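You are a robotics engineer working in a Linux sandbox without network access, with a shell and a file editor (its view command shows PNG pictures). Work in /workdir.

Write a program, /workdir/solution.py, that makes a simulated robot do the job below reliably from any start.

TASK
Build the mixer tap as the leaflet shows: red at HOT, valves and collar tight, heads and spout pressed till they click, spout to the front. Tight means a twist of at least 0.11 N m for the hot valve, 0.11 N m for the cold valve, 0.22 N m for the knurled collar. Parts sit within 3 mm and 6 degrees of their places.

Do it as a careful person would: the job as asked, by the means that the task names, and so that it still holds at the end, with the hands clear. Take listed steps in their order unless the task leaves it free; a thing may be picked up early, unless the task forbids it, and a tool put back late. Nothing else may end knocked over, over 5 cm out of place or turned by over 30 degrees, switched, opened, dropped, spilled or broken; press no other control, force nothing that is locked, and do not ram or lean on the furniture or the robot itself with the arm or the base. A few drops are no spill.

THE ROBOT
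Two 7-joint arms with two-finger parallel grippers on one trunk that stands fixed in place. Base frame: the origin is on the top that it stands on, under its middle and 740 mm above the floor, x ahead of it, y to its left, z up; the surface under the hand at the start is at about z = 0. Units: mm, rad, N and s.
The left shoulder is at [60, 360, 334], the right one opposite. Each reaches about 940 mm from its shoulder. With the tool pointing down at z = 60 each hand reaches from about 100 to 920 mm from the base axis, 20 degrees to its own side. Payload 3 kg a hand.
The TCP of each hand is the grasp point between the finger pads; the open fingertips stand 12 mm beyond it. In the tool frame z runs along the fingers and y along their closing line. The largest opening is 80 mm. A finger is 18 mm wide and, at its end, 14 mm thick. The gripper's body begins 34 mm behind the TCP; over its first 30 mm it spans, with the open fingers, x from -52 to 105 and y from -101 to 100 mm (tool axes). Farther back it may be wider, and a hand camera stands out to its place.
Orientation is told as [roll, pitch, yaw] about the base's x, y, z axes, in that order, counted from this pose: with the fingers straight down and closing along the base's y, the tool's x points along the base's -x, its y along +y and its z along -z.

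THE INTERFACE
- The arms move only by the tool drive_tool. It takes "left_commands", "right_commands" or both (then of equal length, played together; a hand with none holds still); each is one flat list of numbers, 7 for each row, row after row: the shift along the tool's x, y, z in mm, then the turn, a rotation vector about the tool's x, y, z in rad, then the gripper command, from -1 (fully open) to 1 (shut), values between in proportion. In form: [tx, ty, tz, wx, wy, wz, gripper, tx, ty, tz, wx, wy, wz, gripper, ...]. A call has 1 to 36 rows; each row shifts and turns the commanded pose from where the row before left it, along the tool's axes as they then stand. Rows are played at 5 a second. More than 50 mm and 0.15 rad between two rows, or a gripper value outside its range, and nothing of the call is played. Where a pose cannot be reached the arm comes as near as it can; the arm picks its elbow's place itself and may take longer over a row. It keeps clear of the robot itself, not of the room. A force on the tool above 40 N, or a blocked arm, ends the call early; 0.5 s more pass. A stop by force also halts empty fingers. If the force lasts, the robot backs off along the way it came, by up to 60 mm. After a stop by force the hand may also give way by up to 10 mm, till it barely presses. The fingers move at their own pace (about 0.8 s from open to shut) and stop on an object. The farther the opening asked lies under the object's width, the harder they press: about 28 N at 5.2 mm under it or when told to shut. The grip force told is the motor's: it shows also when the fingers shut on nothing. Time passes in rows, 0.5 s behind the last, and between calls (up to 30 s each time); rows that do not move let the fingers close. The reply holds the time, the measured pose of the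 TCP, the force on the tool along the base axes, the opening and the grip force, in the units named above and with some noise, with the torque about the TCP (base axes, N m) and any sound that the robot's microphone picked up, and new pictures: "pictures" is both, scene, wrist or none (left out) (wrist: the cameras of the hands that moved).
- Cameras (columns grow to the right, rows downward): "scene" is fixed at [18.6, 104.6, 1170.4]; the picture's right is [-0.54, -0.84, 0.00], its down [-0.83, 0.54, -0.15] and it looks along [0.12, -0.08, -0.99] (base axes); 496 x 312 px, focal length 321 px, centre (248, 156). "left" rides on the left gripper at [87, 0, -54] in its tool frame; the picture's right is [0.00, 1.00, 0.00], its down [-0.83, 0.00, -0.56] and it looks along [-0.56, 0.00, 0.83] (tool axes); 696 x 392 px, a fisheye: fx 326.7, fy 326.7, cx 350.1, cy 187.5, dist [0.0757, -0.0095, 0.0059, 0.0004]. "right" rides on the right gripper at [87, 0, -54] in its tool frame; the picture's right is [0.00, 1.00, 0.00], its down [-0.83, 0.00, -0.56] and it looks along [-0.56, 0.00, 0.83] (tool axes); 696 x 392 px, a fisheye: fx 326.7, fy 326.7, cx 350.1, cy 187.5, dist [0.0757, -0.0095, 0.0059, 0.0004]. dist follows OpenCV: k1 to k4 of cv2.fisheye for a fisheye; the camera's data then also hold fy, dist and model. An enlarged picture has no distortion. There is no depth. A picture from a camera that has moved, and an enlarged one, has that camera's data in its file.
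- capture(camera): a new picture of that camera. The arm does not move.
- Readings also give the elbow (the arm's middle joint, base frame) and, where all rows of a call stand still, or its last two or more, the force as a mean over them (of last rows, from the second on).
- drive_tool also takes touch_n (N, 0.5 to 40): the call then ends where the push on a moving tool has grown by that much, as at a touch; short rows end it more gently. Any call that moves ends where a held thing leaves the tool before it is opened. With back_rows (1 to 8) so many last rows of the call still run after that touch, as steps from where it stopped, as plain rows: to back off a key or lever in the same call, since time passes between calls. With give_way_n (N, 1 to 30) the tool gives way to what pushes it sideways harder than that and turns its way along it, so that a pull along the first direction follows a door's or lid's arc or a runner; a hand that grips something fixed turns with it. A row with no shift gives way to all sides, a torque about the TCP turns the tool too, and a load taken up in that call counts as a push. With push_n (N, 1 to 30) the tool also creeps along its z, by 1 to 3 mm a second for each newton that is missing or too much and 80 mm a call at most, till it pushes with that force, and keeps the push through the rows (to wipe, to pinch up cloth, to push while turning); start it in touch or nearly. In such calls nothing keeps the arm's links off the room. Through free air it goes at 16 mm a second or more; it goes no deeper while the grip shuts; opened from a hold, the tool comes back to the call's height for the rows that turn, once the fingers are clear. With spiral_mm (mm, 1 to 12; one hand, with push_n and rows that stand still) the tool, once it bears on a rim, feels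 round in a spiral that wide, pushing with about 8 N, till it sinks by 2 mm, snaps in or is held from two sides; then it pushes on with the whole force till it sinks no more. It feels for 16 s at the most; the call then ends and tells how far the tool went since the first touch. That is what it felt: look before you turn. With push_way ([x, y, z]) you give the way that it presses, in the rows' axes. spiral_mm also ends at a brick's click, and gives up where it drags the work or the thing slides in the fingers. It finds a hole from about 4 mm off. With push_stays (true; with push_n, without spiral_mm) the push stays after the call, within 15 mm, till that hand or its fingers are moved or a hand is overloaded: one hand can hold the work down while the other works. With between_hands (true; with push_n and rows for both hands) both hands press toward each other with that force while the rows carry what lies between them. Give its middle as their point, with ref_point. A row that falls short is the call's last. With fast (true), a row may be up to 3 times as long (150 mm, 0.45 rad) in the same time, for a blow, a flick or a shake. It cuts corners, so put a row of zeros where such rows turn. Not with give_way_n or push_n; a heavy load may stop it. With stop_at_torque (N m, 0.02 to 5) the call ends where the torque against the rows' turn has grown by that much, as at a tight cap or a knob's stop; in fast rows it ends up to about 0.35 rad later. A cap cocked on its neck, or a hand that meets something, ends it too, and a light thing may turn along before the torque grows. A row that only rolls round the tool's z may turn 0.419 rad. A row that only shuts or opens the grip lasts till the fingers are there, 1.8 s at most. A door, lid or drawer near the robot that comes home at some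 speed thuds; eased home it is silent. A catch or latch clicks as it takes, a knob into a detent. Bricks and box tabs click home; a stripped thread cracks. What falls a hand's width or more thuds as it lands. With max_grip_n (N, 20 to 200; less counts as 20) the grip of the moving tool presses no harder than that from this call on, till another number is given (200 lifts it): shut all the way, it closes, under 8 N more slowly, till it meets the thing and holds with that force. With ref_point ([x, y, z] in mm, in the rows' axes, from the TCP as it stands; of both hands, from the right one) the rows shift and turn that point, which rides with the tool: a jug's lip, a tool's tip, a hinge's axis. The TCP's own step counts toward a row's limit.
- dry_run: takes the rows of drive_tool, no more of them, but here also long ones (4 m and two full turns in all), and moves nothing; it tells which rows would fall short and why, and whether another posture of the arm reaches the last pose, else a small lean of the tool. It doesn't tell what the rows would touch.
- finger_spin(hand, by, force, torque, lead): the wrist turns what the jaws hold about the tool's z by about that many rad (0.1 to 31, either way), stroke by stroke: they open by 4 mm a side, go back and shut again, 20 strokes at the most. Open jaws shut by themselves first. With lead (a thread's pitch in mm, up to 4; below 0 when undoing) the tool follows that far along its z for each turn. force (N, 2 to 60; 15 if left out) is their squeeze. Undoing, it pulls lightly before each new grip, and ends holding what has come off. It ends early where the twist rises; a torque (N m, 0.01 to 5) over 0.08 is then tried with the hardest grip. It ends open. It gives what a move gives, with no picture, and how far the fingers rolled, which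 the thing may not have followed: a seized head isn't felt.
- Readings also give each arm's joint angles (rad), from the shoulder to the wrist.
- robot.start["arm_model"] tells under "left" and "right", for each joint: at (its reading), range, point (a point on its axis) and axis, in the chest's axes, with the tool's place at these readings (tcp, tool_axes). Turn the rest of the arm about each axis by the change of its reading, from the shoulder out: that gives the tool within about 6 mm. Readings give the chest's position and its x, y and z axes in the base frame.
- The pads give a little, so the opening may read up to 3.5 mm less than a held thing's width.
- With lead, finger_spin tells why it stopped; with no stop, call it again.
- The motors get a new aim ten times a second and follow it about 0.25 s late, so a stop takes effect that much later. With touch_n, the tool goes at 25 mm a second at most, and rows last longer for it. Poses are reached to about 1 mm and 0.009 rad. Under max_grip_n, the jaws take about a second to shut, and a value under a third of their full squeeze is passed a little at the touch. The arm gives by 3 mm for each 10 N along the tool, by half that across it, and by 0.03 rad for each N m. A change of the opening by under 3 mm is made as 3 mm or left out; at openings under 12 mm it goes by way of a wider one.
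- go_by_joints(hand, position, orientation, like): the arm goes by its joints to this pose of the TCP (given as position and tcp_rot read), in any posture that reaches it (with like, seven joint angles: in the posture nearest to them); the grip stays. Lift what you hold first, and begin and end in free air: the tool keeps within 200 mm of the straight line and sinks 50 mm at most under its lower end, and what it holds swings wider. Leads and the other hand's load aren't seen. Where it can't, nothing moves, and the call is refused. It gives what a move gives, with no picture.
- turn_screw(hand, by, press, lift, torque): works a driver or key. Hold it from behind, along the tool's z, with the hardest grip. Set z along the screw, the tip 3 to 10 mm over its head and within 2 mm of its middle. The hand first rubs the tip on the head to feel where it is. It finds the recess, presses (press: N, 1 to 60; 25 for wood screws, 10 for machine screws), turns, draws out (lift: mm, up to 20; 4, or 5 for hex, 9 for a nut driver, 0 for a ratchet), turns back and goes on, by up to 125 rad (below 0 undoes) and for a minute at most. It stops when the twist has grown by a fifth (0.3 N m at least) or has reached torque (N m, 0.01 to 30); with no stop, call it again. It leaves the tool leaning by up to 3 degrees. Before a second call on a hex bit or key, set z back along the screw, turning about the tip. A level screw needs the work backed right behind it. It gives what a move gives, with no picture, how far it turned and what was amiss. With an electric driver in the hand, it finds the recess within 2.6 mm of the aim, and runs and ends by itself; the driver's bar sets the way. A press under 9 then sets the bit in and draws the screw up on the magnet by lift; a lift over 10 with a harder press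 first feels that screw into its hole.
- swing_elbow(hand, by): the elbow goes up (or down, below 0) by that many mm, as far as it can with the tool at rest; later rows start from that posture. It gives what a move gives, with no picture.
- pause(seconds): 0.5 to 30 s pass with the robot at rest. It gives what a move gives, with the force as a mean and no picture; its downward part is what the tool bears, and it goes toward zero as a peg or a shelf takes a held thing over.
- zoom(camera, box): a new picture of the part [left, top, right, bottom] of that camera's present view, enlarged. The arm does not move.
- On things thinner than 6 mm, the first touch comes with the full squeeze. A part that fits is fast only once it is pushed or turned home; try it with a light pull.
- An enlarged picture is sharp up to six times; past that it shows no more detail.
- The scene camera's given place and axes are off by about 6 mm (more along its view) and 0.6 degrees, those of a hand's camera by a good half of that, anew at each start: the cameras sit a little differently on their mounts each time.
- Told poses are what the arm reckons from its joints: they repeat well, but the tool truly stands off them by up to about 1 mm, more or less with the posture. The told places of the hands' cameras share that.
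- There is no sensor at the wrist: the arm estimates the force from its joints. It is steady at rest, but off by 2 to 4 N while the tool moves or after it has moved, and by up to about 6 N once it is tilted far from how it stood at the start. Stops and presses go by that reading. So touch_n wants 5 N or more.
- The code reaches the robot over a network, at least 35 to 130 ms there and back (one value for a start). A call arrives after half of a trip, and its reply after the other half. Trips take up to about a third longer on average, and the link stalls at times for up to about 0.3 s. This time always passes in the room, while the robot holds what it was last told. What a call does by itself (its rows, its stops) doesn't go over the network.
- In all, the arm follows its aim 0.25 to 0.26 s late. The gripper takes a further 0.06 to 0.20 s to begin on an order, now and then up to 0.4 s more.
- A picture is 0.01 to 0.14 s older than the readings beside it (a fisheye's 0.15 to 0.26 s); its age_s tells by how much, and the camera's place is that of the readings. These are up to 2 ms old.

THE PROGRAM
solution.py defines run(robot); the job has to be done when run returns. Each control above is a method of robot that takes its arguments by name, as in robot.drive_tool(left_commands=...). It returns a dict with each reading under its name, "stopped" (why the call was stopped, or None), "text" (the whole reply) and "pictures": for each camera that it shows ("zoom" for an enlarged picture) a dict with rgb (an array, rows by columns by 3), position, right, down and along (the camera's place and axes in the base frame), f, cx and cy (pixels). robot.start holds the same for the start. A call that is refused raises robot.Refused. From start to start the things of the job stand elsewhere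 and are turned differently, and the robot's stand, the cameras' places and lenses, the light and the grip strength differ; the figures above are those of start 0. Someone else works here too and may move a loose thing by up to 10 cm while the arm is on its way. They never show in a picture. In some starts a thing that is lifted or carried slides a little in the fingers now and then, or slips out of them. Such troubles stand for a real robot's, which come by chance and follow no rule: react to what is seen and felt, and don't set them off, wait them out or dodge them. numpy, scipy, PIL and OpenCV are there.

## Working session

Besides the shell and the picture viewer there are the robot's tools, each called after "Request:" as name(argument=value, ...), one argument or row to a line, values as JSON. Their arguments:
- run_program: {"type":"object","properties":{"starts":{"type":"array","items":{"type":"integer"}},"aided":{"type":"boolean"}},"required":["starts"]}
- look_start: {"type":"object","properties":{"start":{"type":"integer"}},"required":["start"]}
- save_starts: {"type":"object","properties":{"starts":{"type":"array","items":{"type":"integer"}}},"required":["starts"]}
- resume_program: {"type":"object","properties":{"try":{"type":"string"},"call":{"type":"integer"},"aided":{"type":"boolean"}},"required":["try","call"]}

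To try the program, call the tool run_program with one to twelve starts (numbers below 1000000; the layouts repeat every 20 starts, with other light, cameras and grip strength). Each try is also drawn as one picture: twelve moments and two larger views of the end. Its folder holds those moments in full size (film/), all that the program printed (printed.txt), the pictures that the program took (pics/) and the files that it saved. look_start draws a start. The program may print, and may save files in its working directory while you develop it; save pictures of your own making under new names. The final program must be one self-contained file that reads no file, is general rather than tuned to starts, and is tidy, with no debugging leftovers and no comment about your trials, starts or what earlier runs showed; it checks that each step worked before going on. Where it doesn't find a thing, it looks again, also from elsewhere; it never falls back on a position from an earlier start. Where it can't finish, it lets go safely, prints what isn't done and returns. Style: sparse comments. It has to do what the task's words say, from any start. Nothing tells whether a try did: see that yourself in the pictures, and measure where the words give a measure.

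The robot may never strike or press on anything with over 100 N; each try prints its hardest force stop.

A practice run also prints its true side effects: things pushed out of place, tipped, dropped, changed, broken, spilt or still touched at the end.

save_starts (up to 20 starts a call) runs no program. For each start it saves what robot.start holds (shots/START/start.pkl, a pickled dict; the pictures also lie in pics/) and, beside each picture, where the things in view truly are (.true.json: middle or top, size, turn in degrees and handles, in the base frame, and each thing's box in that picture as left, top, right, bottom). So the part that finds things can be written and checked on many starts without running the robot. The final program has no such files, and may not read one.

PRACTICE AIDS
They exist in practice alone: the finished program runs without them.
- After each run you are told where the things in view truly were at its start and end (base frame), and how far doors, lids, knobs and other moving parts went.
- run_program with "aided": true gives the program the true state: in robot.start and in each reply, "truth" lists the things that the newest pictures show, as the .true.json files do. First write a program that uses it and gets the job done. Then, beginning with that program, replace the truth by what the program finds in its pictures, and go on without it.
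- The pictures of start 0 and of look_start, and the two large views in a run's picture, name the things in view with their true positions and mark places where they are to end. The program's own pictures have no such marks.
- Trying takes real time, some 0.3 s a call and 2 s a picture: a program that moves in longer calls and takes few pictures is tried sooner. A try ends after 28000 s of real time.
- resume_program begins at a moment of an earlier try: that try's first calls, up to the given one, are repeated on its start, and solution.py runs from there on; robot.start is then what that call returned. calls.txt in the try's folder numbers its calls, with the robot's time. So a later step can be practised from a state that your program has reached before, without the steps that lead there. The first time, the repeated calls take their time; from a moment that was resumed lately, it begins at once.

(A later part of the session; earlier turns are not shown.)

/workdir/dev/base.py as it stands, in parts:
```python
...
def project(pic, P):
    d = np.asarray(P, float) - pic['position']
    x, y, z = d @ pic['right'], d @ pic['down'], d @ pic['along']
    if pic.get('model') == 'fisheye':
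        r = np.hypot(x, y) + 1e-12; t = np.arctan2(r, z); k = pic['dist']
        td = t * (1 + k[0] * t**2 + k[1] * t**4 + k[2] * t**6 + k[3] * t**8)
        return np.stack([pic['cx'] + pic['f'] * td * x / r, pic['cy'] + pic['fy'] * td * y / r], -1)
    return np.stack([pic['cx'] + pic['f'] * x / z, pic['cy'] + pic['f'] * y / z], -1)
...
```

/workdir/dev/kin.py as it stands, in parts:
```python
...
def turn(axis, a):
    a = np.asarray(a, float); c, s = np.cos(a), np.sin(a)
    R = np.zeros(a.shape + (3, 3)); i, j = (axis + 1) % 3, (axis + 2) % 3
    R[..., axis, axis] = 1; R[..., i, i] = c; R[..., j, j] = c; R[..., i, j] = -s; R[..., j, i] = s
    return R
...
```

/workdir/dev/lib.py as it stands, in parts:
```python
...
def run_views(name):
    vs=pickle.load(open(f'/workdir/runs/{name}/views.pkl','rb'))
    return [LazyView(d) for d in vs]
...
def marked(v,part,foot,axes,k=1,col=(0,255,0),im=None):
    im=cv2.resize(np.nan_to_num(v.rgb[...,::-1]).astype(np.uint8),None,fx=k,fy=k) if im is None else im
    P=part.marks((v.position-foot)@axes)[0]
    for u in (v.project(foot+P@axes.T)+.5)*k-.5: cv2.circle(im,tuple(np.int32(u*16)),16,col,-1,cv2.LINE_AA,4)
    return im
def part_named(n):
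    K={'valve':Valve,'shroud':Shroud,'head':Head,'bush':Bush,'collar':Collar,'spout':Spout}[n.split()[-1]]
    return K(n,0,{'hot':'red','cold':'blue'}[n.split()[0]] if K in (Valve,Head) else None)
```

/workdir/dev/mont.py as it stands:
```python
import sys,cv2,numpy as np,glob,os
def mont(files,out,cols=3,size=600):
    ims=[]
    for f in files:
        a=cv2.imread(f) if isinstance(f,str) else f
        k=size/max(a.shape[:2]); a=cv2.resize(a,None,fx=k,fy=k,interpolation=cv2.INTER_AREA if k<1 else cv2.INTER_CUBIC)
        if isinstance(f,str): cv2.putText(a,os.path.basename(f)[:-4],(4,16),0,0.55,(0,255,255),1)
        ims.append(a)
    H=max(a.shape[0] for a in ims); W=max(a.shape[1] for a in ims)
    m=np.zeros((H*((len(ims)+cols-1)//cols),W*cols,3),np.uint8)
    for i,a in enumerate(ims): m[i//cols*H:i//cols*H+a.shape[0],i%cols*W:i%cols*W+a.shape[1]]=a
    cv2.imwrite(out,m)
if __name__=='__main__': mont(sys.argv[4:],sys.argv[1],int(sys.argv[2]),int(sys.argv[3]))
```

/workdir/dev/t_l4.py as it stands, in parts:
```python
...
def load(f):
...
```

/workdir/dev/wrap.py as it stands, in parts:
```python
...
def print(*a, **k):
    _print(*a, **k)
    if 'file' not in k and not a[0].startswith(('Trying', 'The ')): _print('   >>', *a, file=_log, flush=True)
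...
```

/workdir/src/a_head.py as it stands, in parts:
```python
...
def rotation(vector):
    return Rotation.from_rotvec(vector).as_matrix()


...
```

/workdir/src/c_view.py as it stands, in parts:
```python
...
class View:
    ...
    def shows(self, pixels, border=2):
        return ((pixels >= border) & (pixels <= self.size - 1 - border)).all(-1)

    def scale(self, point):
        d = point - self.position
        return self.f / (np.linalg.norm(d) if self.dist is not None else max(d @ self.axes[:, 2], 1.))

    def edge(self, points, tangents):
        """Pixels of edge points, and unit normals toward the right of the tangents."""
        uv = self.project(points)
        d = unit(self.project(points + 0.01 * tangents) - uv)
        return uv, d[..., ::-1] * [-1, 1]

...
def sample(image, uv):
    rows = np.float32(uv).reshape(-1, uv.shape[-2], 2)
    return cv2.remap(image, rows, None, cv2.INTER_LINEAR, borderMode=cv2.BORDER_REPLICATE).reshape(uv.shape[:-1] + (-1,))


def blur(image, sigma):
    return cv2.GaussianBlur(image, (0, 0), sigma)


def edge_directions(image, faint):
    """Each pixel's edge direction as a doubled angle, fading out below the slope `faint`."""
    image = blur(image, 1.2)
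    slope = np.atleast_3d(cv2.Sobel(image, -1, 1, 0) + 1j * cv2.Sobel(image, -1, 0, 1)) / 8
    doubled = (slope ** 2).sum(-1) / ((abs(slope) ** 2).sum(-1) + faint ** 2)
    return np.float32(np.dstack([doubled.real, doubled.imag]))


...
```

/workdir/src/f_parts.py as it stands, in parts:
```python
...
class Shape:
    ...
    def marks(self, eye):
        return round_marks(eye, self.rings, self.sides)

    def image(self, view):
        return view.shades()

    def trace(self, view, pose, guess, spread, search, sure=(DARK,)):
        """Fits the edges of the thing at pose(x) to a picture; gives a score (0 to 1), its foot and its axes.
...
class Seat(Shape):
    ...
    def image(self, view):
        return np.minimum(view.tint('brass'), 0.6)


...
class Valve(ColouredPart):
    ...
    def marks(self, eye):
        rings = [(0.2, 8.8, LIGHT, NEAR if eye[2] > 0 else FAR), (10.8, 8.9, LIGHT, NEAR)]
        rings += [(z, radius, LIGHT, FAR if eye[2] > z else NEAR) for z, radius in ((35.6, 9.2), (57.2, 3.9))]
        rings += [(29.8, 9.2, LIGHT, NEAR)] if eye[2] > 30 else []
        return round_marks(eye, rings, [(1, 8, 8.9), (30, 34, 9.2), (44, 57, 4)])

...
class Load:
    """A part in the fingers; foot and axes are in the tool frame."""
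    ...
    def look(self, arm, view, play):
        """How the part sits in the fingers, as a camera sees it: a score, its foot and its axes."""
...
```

View /workdir/tmp/a.png

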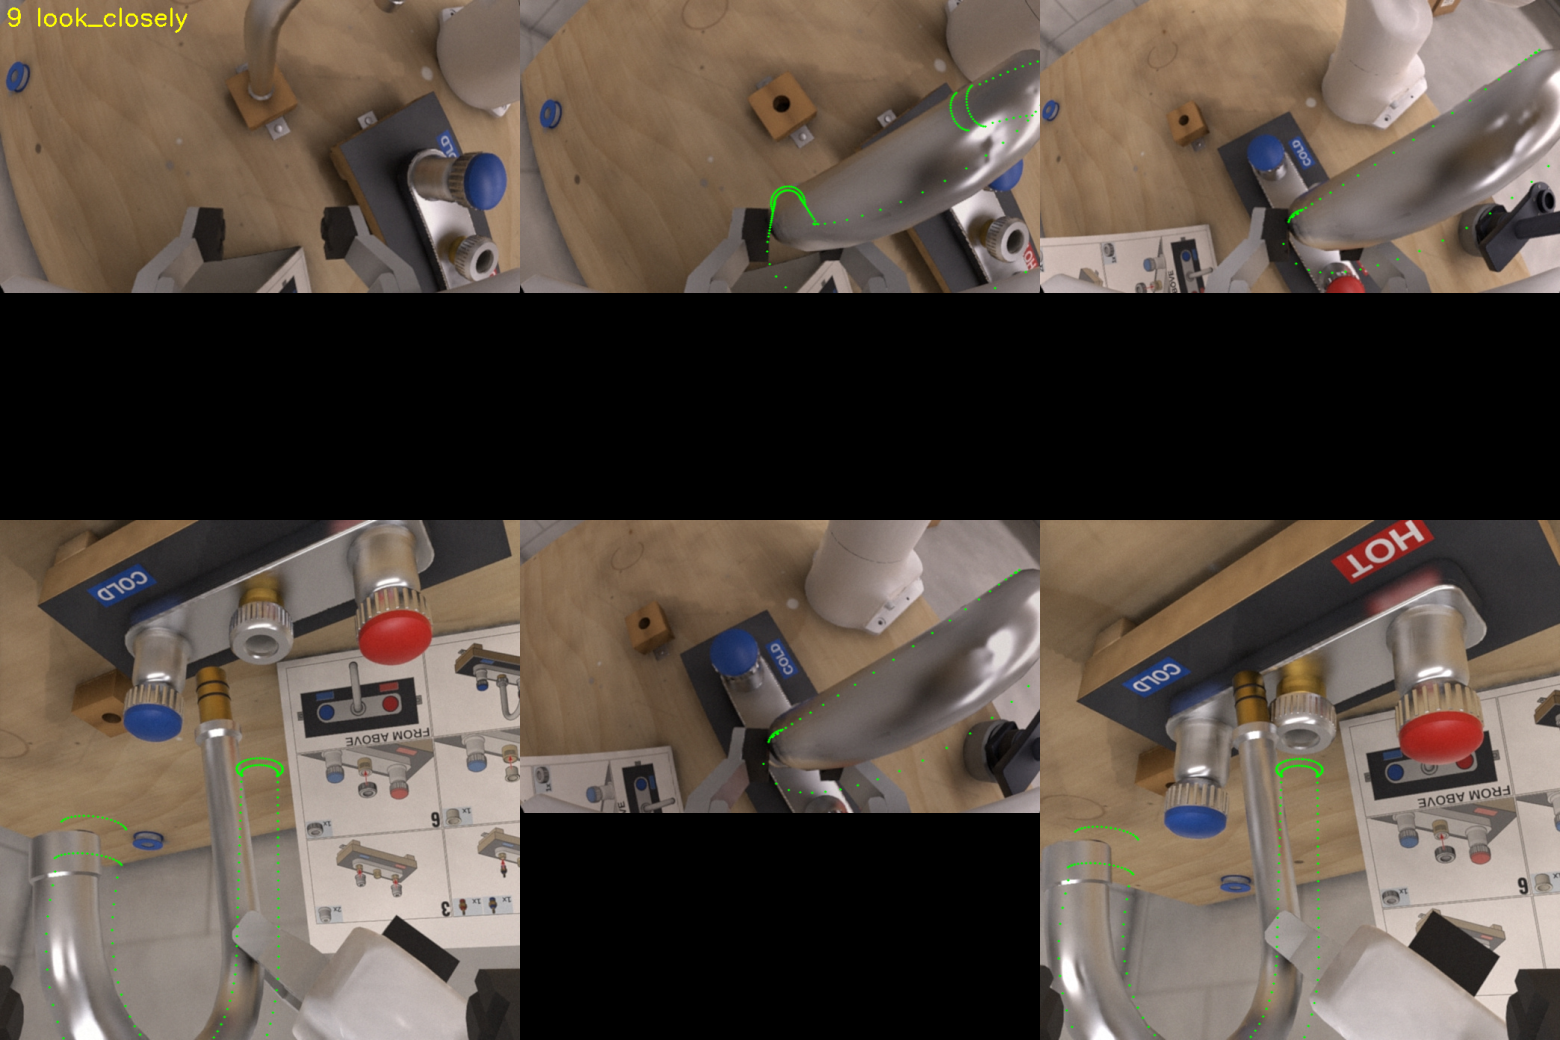

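```bash
cd /workdir; sed -n '1,/^class Valve/p' src/f_parts.py | sed -n '1,215p'; grep -n -A42 "^def fit_outline" src/*.py | cut -d- -f3- | cut -c1-170
```

```text
# ---------------------------------------------------------------- the parts

DECK_TOP, PLATE_TOP, RACK_TOP, BLOCK_TOP = 58., 81., 18., 35.
HOVER = 65.
FINGERTIP = 12.
PLAIN, COLOURED, BRASS = (0, 0), (1, 0), (0, 1)
BODY, FACE, CAP = (0, 1), (0, 2), (1, 1)
DARK, FAINT, LIGHT = 1, 0, -1
ROUND = np.arange(48) * np.pi / 24
NEAR = np.linspace(-1.3, 1.3, 20)
FAR = NEAR + np.pi
LEANS = 0.7, 1.07, 2.07, 2.44
SPOUT_PLAY = np.array([5, 5, 5, 0.05, 0.05, 0.05])
HUNG_PLAY = np.array([22, 0.5, 22, 0.2, 0.03, 0.1])


def best_fit(fits):
    return max(fits, key=lambda fit: fit[0])


def upright(z=0.):
    return lambda x: (at_height(x, z), np.eye(3))


def grips_at(spot, yaw, tilt, opening, penalty=0., lean=0., aside=0., ground=0.):
    """Holds with the fingertips just clear of the ground; a positive tilt raises the camera's side."""
    yaw, tilt, opening, penalty, lean, aside = np.broadcast_arrays(np.atleast_1d(yaw), tilt, opening, penalty, lean, aside)
    R = turn(2, yaw) @ TOOL_DOWN @ turn(0, lean) @ turn(1, tilt)
    p = spot + aside[:, None] * R[..., 0]
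    lowest = ground + 2 + 9 * abs(R[:, 2, 0]) + (opening / 2 + 14) * abs(R[:, 2, 1]) + 12 * abs(R[:, 2, 2])
    return Grips(p + R[..., 2] * (np.maximum(lowest - p[:, 2], 0) / R[:, 2, 2])[:, None], R, opening, penalty)


def between(dice, low, high):
    """Turns rows of numbers from 0 to 1 into one array of values for each range."""
    return (low + dice[:, :len(low)] * np.subtract(high, low)).T


def round_marks(eye, rings, sides=()):
    """Edge points, tangents and kinds of a turned thing, as seen from a point in its own axes.

    A ring is (height, radius, kind, arc); its kind tells how the inside looks. A side is (low, high, radius).
    """
    z, radius, kind, angle = np.hstack([np.broadcast_arrays(*ring) for ring in rings] + [
        np.broadcast_arrays(np.linspace(low, high, 10), r, LIGHT, way * np.arccos(min(r / np.hypot(*eye[:2]), 1)))
        for low, high, r in sides for way in (1, -1)])
    angle = angle + np.arctan2(eye[1], eye[0])
    tangents = heading(angle + np.where(kind == LIGHT, -1, 1) * np.pi / 2)
    tangents[len(z) - 20 * len(sides):] = UP
    return radius[:, None] * heading(angle) + np.outer(z, UP), tangents, kind


class Shape:
    """Something round that is known by its edges."""
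    least_contrast, least_score = 0.15, 0.33
    rings = sides = ()

    def __init__(self, *rings):
        self.rings = rings

    def marks(self, eye):
        return round_marks(eye, self.rings, self.sides)

    def image(self, view):
        return view.shades()

    def trace(self, view, pose, guess, spread, search, sure=(DARK,)):
        """Fits the edges of the thing at pose(x) to a picture; gives a score (0 to 1), its foot and its axes.

        Edges of the kinds in `sure` have to show the right way round; the others count either way.
        """
        foot, axes = pose(guess)
        marks = self.marks((view.position - foot) @ axes)
        used = marks[2] != FAINT if LIGHT in sure else view.shows(view.project(foot + marks[0] @ axes.T))
        if np.count_nonzero(marks[2][used] != FAINT) < 15:
            return 0., foot, axes
        points, tangents, kinds = (m[used] for m in marks)
        image, either_way, px = self.image(view), ~np.isin(kinds, sure), view.scale(foot + axes @ points.mean(0))

        def outline(x):
            foot, axes = pose(x)
            return view.edge(foot + points @ axes.T, tangents @ axes.T)

        x, share = find_outline(image, outline, guess, np.array(spread, float), px, search, either_way)
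        uv, normals = outline(x)
        contrast = np.median(rise(image, uv, max(0.8 * px, 1.5) * normals, either_way)[kinds != FAINT])
        return share * np.clip(contrast / (self.least_contrast if sure else Shape.least_contrast), 0, 1) ** 3, *pose(x)

    def ranked(self, view, feet, axes):
        """The order of many poses near the first one, by how well the outline lies along the picture's edges."""
        points, tangents, _ = self.marks((view.position - feet[0]) @ axes[0])
        px, first = view.scale(feet[0] + axes[0] @ points.mean(0)), view.project(feet[0] + points @ axes[0].T)
        edges = blur(edge_directions(blur(self.image(view), 0.1 * px), 0.012), 1.1 * px)
        weights = 1 / (np.linalg.norm(first[:, None] - first, axis=-1) < 4 * px).sum(1)
        misfits = []
        for batch in np.array_split(np.arange(len(feet)), 20):
            turns = axes[batch].swapaxes(1, 2)
            uv, normals = view.edge(feet[batch, None] + points @ turns, tangents @ turns)
            misfits.extend(-(sample(edges, uv) @ [1, -1j] * (normals @ [1, 1j]) ** 2 * view.shows(uv)).real @ weights)
        return np.argsort(misfits)


class Seat(Shape):
    """A brass seat on the tap's plate, seen from straight above."""

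    def __init__(self, top, radius):
        super().__init__((top, radius, LIGHT, ROUND))
        self.top = top

    def image(self, view):
        return np.minimum(view.tint('brass'), 0.6)


class Part(Shape):
    """A part of the tap. Its foot meets the tap at the height `entry`, is let go at `rest` and ends at `home`."""
    sections = pieces = ()
    width = grip_height = entry = rest = home = twist = target = on_side = None
    clicks = False
    lift, leeway = 18, 7
    play, guesses = np.array([2, 0.5, 2, 0.15, 0.01, 0.01]), 5000

    def __init__(self, name, seat, colour=None):
        self.name, self.seat, self.colour = name, seat, colour
        self.foot, self.axes, self.ground = None, np.eye(3), 0.
        self.height = self.sections[-1][1]

    kind = property(lambda self: (type(self), self.colour))
    middle = property(lambda self: self.foot + self.axes[:, 2] * self.height / 2)
    bearing = property(lambda self: np.arctan2(self.axes[1, 2], self.axes[0, 2]))
    stands = property(lambda self: self.axes[2, 2] > 0.8)
    lies = property(lambda self: abs(self.axes[2, 2]) <= 0.8)
    toppled = property(lambda self: self.on_side is not None and not self.stands)

    def solids(self):
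        return [Solid(self.foot + self.axes[:, 2] * (low + high) / 2, [radius + 0.5, (high - low) / 2], self.axes, barrel=True)
                for low, high, radius, _ in self.sections]

    def balls(self):
        return np.array([[0, 0, (low + high) / 2, np.hypot(radius, (high - low) / 2)] for low, high, radius, _ in self.sections])

    def depth(self, rise):
        """How far its lowest point lies under its middle, for a rise of its axis."""
        return max(radius * np.sqrt(abs(1 - rise ** 2)) - (z - self.height / 2) * rise for *ends, radius, _ in self.sections for z in ends)

    def foot_at(self, spot, axes):
        """Where its foot is when it touches down with its middle over a spot."""
        return spot + self.depth(np.mean(axes[..., 2, 2])) * UP - axes[..., 2] * self.height / 2

    def rest_axes(self, axes):
        """The way of resting on the bench that is nearest to these axes."""
        if abs(axes[2, 2]) > 0.8:
            return turn(1, 0 if axes[2, 2] > 0 else np.pi)
        return turn(2, np.arctan2(axes[1, 2], axes[0, 2])) @ turn(1, np.pi / 2)

    def settled(self, foot, axes):
        rest = self.rest_axes(axes)
        return self.foot_at(at_height(foot + axes[:, 2] * self.height / 2, 0), rest), rest

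    def grip_spot(self):
        if self.toppled:
            return self.foot + self.axes[:, 2] * self.height * (0.7 if self.lies else 0.3)
        return self.foot + self.grip_height * UP

    def grips(self):
        """Groups of grips that hold the part alike, the best first. Those of a toppled part allow a quarter turn."""
        if self.toppled:
            return [grips_at(self.grip_spot(), self.bearing + swing if self.lies else ROUND, tilt, self.width + 18, ground=self.ground)
                    for swing, tilt in ((0, 0.85), (np.pi, -0.5))]
        return [grips_at(self.grip_spot(), ROUND, tilt, self.width + 14, 2 * abs(tilt), ground=self.ground) for tilt in (0, 0.3, -0.3, 0.6)]

    def approach(self, R):
        """Where the open hand comes from."""
        return HOVER * unit(UP - R[..., 2])

    def side_holds(self):
        """Penalty, place along it, turn of the hand and opening of each way to take it when it lies."""
        return [(0, self.height / 2, 0, self.width + 12), (0.3, self.height / 2, np.pi / 2, self.height + 12)]

    def awkward_grips(self, dice):
        """All sorts of holds, good enough to move the part to a better spot."""
        if not self.lies:
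            yaw, tilt, lean, rise = between(dice, [0, -0.7, -0.15, 0], [2 * np.pi, 0.9, 0.15, self.leeway])
            spots = self.grip_spot() + np.outer(rise - self.width / 2 * abs(lean), UP)
            return grips_at(spots, yaw, tilt, self.width + 9 + 20 * abs(lean), abs(tilt) + 5 * abs(lean) + rise / 8, lean, ground=self.ground)
        holds, highest = np.array(self.side_holds()), self.middle[2] - self.ground - 7
        choice, tilt, skew, aside, rise = between(dice, [0, -0.6, -1, -8, 0], [len(holds) - 0.01, 0.8, 1, 8, highest])
        penalty, along, across, opening = holds[choice.astype(int)].T
        skew = np.where(across == 0, 0.4, 0.1) * skew
        yaw = self.bearing + across + skew + np.pi * (choice % 1 > 0.5)
        return grips_at(self.foot + np.outer(along, self.axes[:, 2]), yaw, tilt, opening + 15 * abs(skew),
                        penalty + abs(tilt) + 3 * abs(skew) + abs(aside) / 10 + rise / 8, aside=aside, ground=self.ground + rise)

    def rests(self, view, pixel):
        """The ways it may rest at a spot of a picture: (pose, guesses, spread) for each."""
        return [(upright(self.ground), [view.on_level(pixel, self.ground + self.height - 2)[:2]], [3, 3])]

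    def identify(self, view, pixel):
        return best_fit(self.fit(view, *rest) for rest in self.rests(view, pixel))

    def fit(self, view, pose, guesses, spread):
        return self.trace(view, pose, guesses[0], spread, 7, sure=(DARK, LIGHT))

    def match(self, view, point):
        """Compares its outline near a point, standing on either end, lying or leaning any way round, with the picture's edges."""
        px, search = 2.5, 24
        patch = Patch(view, point, 36 + search, px)
        tint = view.tint(self.colour) if self.colour else np.maximum(view.tint('red'), view.tint('blue'))
        coloured = np.clip(4 * patch.cut(tint) - 0.9, 0, 1)
        seen = np.dstack([edge_directions(patch.cut(view.shades()), 0.012), coloured])
        shifts = (np.dstack(np.indices((int(2 * search * px) + 1,) * 2)[::-1]) - search * px) / patch.zoom + view.project(point)
        costs = 0.006 * np.linalg.norm(view.on_level(shifts, point[2]) - point, axis=-1)
        fits = []
        for tilt, bearing in [(0, 0), (np.pi, 0), *product([self.on_side], ROUND), *product(LEANS, ROUND[::2])]:
src/c_view.py:138:def fit_outline(images, outline, guess, spread, reaches, either_way=False, tolerance=2.):
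    """Fits outline(x) -> [(pixels, normals) per image] to the images' edges; gives x and the share that fits."""
    images = [blur(image, 1.3) for image in images]
    x = guess = np.array(guess, float)
    for reach in reaches:
        marks = [(n, *snap(image, uv, n, reach, either_way)) for image, (uv, n) in zip(images, outline(x))]
        seen = np.concatenate([m[2] for m in marks])

        def misses(x):
            return np.concatenate([((uv - m[1]) * m[0]).sum(1) for (uv, _), m in zip(outline(x), marks)])[seen]

        x = least_squares(lambda x: np.r_[misses(x), (x - guess) / spread], x, x_scale=spread,
                          loss='cauchy', f_scale=max(1.2, reach / 4), max_nfev=20).x
    return x, float((abs(misses(x)) < tolerance).sum() / len(seen))


def find_outline(image, outline, guess, spread, px, search, either_way=False):
    """Like fit_outline for one image with px pixels to the mm, from up to `search` mm off."""
    uv, normals = outline(np.array(guess, float))
    uv = uv + best_shift(image, uv, normals, search * px, max(1., 0.45 * px), 0.5, either_way)
    rough = least_squares(lambda x: np.r_[(outline(x)[0] - uv).ravel() / px, (x - guess) / spread], guess, x_scale=spread).x
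    return fit_outline([image], lambda x: [outline(x)], rough, spread,
                       (max(4., 1.1 * px), max(3., 0.6 * px), max(2.5, 0.35 * px)), either_way, max(1.2, 0.2 * px))


def fit_mount(pictures, opening):
    """The hand camera's true place and axes in the tool frame, from enlarged pictures of both fingers."""
    along = FINGER_EDGES[:, 1] - FINGER_EDGES[:, 0]
    points = (FINGER_EDGES[:, :1] + along[:, None] * np.linspace(0.1, 0.9, 10)[:, None]).reshape(-1, 3)
    points[:, 1] += opening / 2
    tangents = np.repeat(along, 10, 0)
    pad = np.arange(len(points)) < 60
    views = [View(picture, MOUNT, MOUNT_AXES) for picture in pictures]
    images = [view.brightness() for view in views]

    def outline(x):
        for view in views:
            view.position, view.axes = MOUNT + x[:3], rotation(x[3:]) @ MOUNT_AXES
        return [view.edge(points * [1, s, 1], -s * tangents * [1, s, 1]) for view, s in zip(views, (-1, 1))]

    rough = np.vstack([uv[pad] + best_shift(image, uv[pad], n[pad], 160, 4., 0.7)
                       for image, (uv, n) in zip(images, outline(np.zeros(6)))])
    shift = least_squares(lambda x: (np.vstack([uv[pad] for uv, _ in outline(np.r_[x, 0, 0, 0])]) - rough).ravel(),
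```

```bash
cd /workdir; for f in runs/0{45,46,47,48,49,50,52,57,58,60,61}_*/log.txt; do awk -v n=$(basename $(dirname $f)) '/line<ease_out.*give_way/{c++; if(/stopped/)s++} /# hold/ && c && !p {p=1; h=$0} END{if(s) print n, c, s, substr(h,6,110)}' $f; done; grep -l ease_out runs/0{45,46,47,48,49,50,52,57,58,60,61}_*/log.txt | wc -l
```

```text
061_start118 3 2 hold 0.58 [-21.94  -2.93 -17.9 ] [ -0.41 -11.35   1.01] TRUE off [-5.7  3.5 11.6] tilt 3 vs 5
64
```

```bash
cd /workdir/dev; cat > t_sp2.py <<'E'
from lib import *
import time
from types import SimpleNamespace as NS
sp=part_named('spout')
def mk(v,foot=None,axes=None):
    l=Load.__new__(Load); l.part=sp; l.foot,l.axes=(v.load[1],v.load[2]) if foot is None else (foot,axes); return l
def arm(v): return NS(p=v.tool_p,R=v.tool_R)
def err(v,foot,axes):
    t=[x for x in (v.truth['things'] if isinstance(v.truth,dict) else v.truth) if 'neck' in x['name']][0]
    A=v.tool_R@axes; F=v.tool_p+v.tool_R@foot
    return f"tcp {-foot@axes} off {((t['centre']-(F+A@[61,0,112]))).round(1)} tilt {t['tilt']}/{np.degrees(np.arccos(A[2,2])):.0f} yaw {t['yaw']}/{np.degrees(np.arctan2(A[1,0],A[0,0]))%360-270:.0f} foot {foot}"
if __name__=='__main__':
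    V={v.call:v for v in run_views('061_start118')}
    nominal=mk(V[26]); ims=[]
    for a,o in ((37,30),(56,49),(73,66)):
        for name,l in (('nom',nominal),('cur',mk(V[o]))):
            for k in (1,2.5):
                t=time.time(); s,f,ax=l.look(arm(V[o]),V[a],sp.play*k); print(a,name,k,round(s,2),err(V[o],f,ax),round(time.time()-t,1))
                if name=='nom' and k==1: ims+=[marked(w,sp,V[o].tool_p+V[o].tool_R@f,V[o].tool_R@ax) for w in (V[a],V[o])]
    mont(ims,'/workdir/tmp/a.png',2,600)
E
python t_sp2.py
```

```text
37 nom 1 0.18 tcp [ -8.25   3.02 152.8 ] off [ 2.4 -3.1 -5.9] tilt 11/12 yaw -91.0/-89 foot [-97.36   7.47 117.86] 5.4
37 nom 2.5 0.61 tcp [ -6.67  -5.82 163.14] off [ 4.4  0.7 -0.4] tilt 11/10 yaw -91.0/-90 foot [-106.     19.3   122.82] 5.7
37 cur 1 0.02 tcp [  0.89  -2.06 148.39] off [-10.3  -8.   -3.2] tilt 11/1 yaw -91.0/-91 foot [-117.07   -0.83   91.21] 5.5
37 cur 2.5 0.49 tcp [ -8.26  -5.42 152.27] off [ 2.4 -2.6 -6.2] tilt 11/8 yaw -91.0/-93 foot [-99.37   8.74 115.47] 5.1
56 nom 1 0.3 tcp [ -2.62  -2.77 157.77] off [-2.2  2.1 -1.8] tilt 11/11 yaw -91.0/-89 foot [-101.82    3.12  120.54] 5.4
56 nom 2.5 0.18 tcp [ -1.22  -5.42 159.03] off [-3.5  4.  -0.6] tilt 11/10 yaw -91.0/-89 foot [-103.23    2.08  121.08] 5.2
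56 cur 1 0.13 tcp [ -0.29  -1.37 158.71] off [-10.7   1.4   8.6] tilt 11/2 yaw -91.0/-83 foot [-122.77   -7.22  100.33] 5.2
56 cur 2.5 0.53 tcp [ -0.58  -9.16 165.11] off [ 1.  -4.4  0.8] tilt 11/12 yaw -91.0/-97 foot [-107.33   18.87  124.38] 5.2
73 nom 1 0.16 tcp [ -3.48  -6.51 165.07] off [-1.5  5.   7.3] tilt 10/9 yaw -91.0/-89 foot [-106.91    1.32  125.99] 5.4
73 nom 2.5 0.47 tcp [  3.2   -7.35 163.63] off [-14.6 -41.3   5.2] tilt 10/11 yaw -91.0/-134 foot [-108.73   20.02  120.9 ] 5.6
73 cur 1 0.01 tcp [ -0.29  -2.98 149.84] off [-9.2 -8.  -0.2] tilt 10/1 yaw -91.0/-91 foot [-118.14   -1.     92.2 ] 6.2
73 cur 2.5 0.54 tcp [  4.15 -14.11 165.04] off [-3.6  6.3  1. ] tilt 10/13 yaw -91.0/-89 foot [-110.31   19.88  122.02] 5.5
```

```bash
cd /workdir/dev; cat > t_sp3.py <<'E'
from t_sp2 import *
def ranked(self, view, feet, axes, coarse):
    points, tangents, _ = self.marks((view.position - feet[0]) @ axes[0])
    px, first = view.scale(feet[0] + axes[0] @ points.mean(0)), view.project(feet[0] + points @ axes[0].T)
    edges = blur(edge_directions(blur(self.image(view), 0.1 * px), 0.012), coarse * px)
    weights = 1 / (np.linalg.norm(first[:, None] - first, axis=-1) < 4 * px).sum(1)
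    misfits = []
    for batch in np.array_split(np.arange(len(feet)), 20):
        turns = axes[batch].swapaxes(1, 2)
        uv, normals = view.edge(feet[batch, None] + points @ turns, tangents @ turns)
        misfits.extend(-(sample(edges, uv) @ [1, -1j] * (normals @ [1, 1j]) ** 2 * view.shows(uv)).real @ weights)
    return np.array(misfits)
def search(self, arm, views, play, seed=0, N=8000, K=40):
    def pose(x):
        swing = turn(1, x[..., 3]) @ turn(0, x[..., 4]) @ rotation(x[..., 5:] * self.axes[:, 2])
        return p + (swing @ self.foot + x[..., :3]) @ R.T, R @ swing @ self.axes
    part, p, R, dice = self.part, arm.p, arm.R, np.random.default_rng(seed)
    g = dice.normal(0, play, (N, 6)); g[:, :3] -= np.outer(22 * dice.random(N), R[2]); g[0]=np.r_[-10*R[2],0,0,0]
    for coarse,k in ((3,.5),(2,.3),(1.4,.15),(1,.08),(.7,0)):
        m=sum((lambda m:(m-np.median(m))/1)(ranked(part,v,*pose(g),coarse)) for v in views)
        best=g[np.argsort(m)[:K]]
        g=np.vstack([best,best[dice.integers(K,size=N)]+k*dice.normal(0,play,(N,6))])
    fits=[part.trace(views[0],pose,x,part.play,1.5,()) for x in best[:8]]
    f,a=pose(best[0])
    return [(0,(f-p)@R,R.T@a),max([(s,(f-p)@R,R.T@a) for s,f,a in fits],key=lambda x:x[0])]
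if __name__=='__main__':
    V={v.call:v for v in run_views('061_start118')}
    nominal=mk(V[26]); ims=[]
    play=np.array([4,1,4,.12,.08,.15])
    for a,o in ((37,30),(56,49),(73,66)):
        for name,vs in (('aside',[V[a]]),('own',[V[o]]),('both',[V[a],V[o]])):
            t=time.time(); r=search(nominal,arm(V[o]),vs,play)
            for s,f,ax in r: print(a,name,round(s,2),err(V[o],f,ax),round(time.time()-t,1))
            if name=='both': s,f,ax=r[0]; ims+=[marked(w,sp,V[o].tool_p+V[o].tool_R@f,V[o].tool_R@ax) for w in (V[a],V[o])]
    mont(ims,'/workdir/tmp/a.png',2,600)
E
python t_sp3.py
```

```text
37 aside 0 tcp [ -0.32  -9.11 165.88] off [-0.7  2.8  2.4] tilt 11/11 yaw -91.0/-91 foot [-108.03   14.62  125.36] 2.4
37 aside 0.75 tcp [ -2.25  -8.24 164.93] off [1.  0.9 1.3] tilt 11/11 yaw -91.0/-92 foot [-107.29   16.72  124.44] 2.4
37 own 0 tcp [ -2.33  -6.73 167.37] off [-4.1  0.3 11.9] tilt 11/5 yaw -91.0/-91 foot [-118.07    1.28  118.83] 1.9
37 own 0.72 tcp [ -1.02  -8.35 168.98] off [-2.   1.7  9.3] tilt 11/8 yaw -91.0/-92 foot [-113.8     7.61  124.97] 1.9
37 both 0 tcp [ -2.88  -7.83 166.27] off [2.1 0.7 2.2] tilt 11/11 yaw -91.0/-92 foot [-107.94   18.33  125.41] 4.0
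37 both 0.76 tcp [ -2.53  -8.11 164.79] off [1.3 0.7 1.2] tilt 11/11 yaw -91.0/-92 foot [-107.19   17.01  124.3 ] 4.0
56 aside 0 tcp [ -1.95  -8.97 165.78] off [1.2 2.  2.1] tilt 11/11 yaw -91.0/-92 foot [-108.07   16.34  124.99] 2.2
56 aside 0.75 tcp [ -2.5   -8.6  165.45] off [1.8 1.2 1.6] tilt 11/11 yaw -91.0/-92 foot [-107.6    17.13  124.83] 2.2
56 own 0 tcp [ -2.09  -6.41 169.18] off [-3.3  1.3 12.8] tilt 11/6 yaw -91.0/-91 foot [-117.66    1.57  121.75] 1.9
56 own 0.62 tcp [ -1.48  -8.34 167.86] off [-2.9  2.  10.1] tilt 11/7 yaw -91.0/-91 foot [-114.93    3.41  122.58] 1.9
56 both 0 tcp [ -2.67  -7.99 165.37] off [1.9 0.5 1.6] tilt 11/11 yaw -91.0/-92 foot [-108.01   17.46  124.28] 3.5
56 both 0.74 tcp [ -2.58  -8.52 165.42] off [1.9 1.1 1.6] tilt 11/11 yaw -91.0/-92 foot [-107.61   17.23  124.77] 3.5
73 aside 0 tcp [ -2.54  -8.79 164.44] off [1.1 0.8 2.4] tilt 10/10 yaw -91.0/-91 foot [-109.92   18.08  121.3 ] 2.1
73 aside 0.69 tcp [ -2.28  -8.95 164.57] off [0.9 1.2 2.5] tilt 10/10 yaw -91.0/-91 foot [-109.68   17.46  121.79] 2.1
73 own 0 tcp [ -4.12  -8.14 160.27] off [-6.5  2.7 10.9] tilt 10/3 yaw -91.0/-89 foot [-115.88   -9.58  110.69] 2.0
73 own 0.73 tcp [ -4.11  -8.7  160.75] off [-6.1  1.7 11.1] tilt 10/3 yaw -91.0/-90 foot [-116.4    -8.09  110.98] 2.0
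73 both 0 tcp [ -2.74  -8.64 174.34] off [ 0.6  4.  14.7] tilt 10/8 yaw -91.0/-90 foot [-116.47   10.33  129.64] 3.5
73 both 0.38 tcp [ -2.44  -8.66 173.51] off [-0.5  5.  14.7] tilt 10/8 yaw -91.0/-90 foot [-115.53    6.9   129.59] 3.5
```

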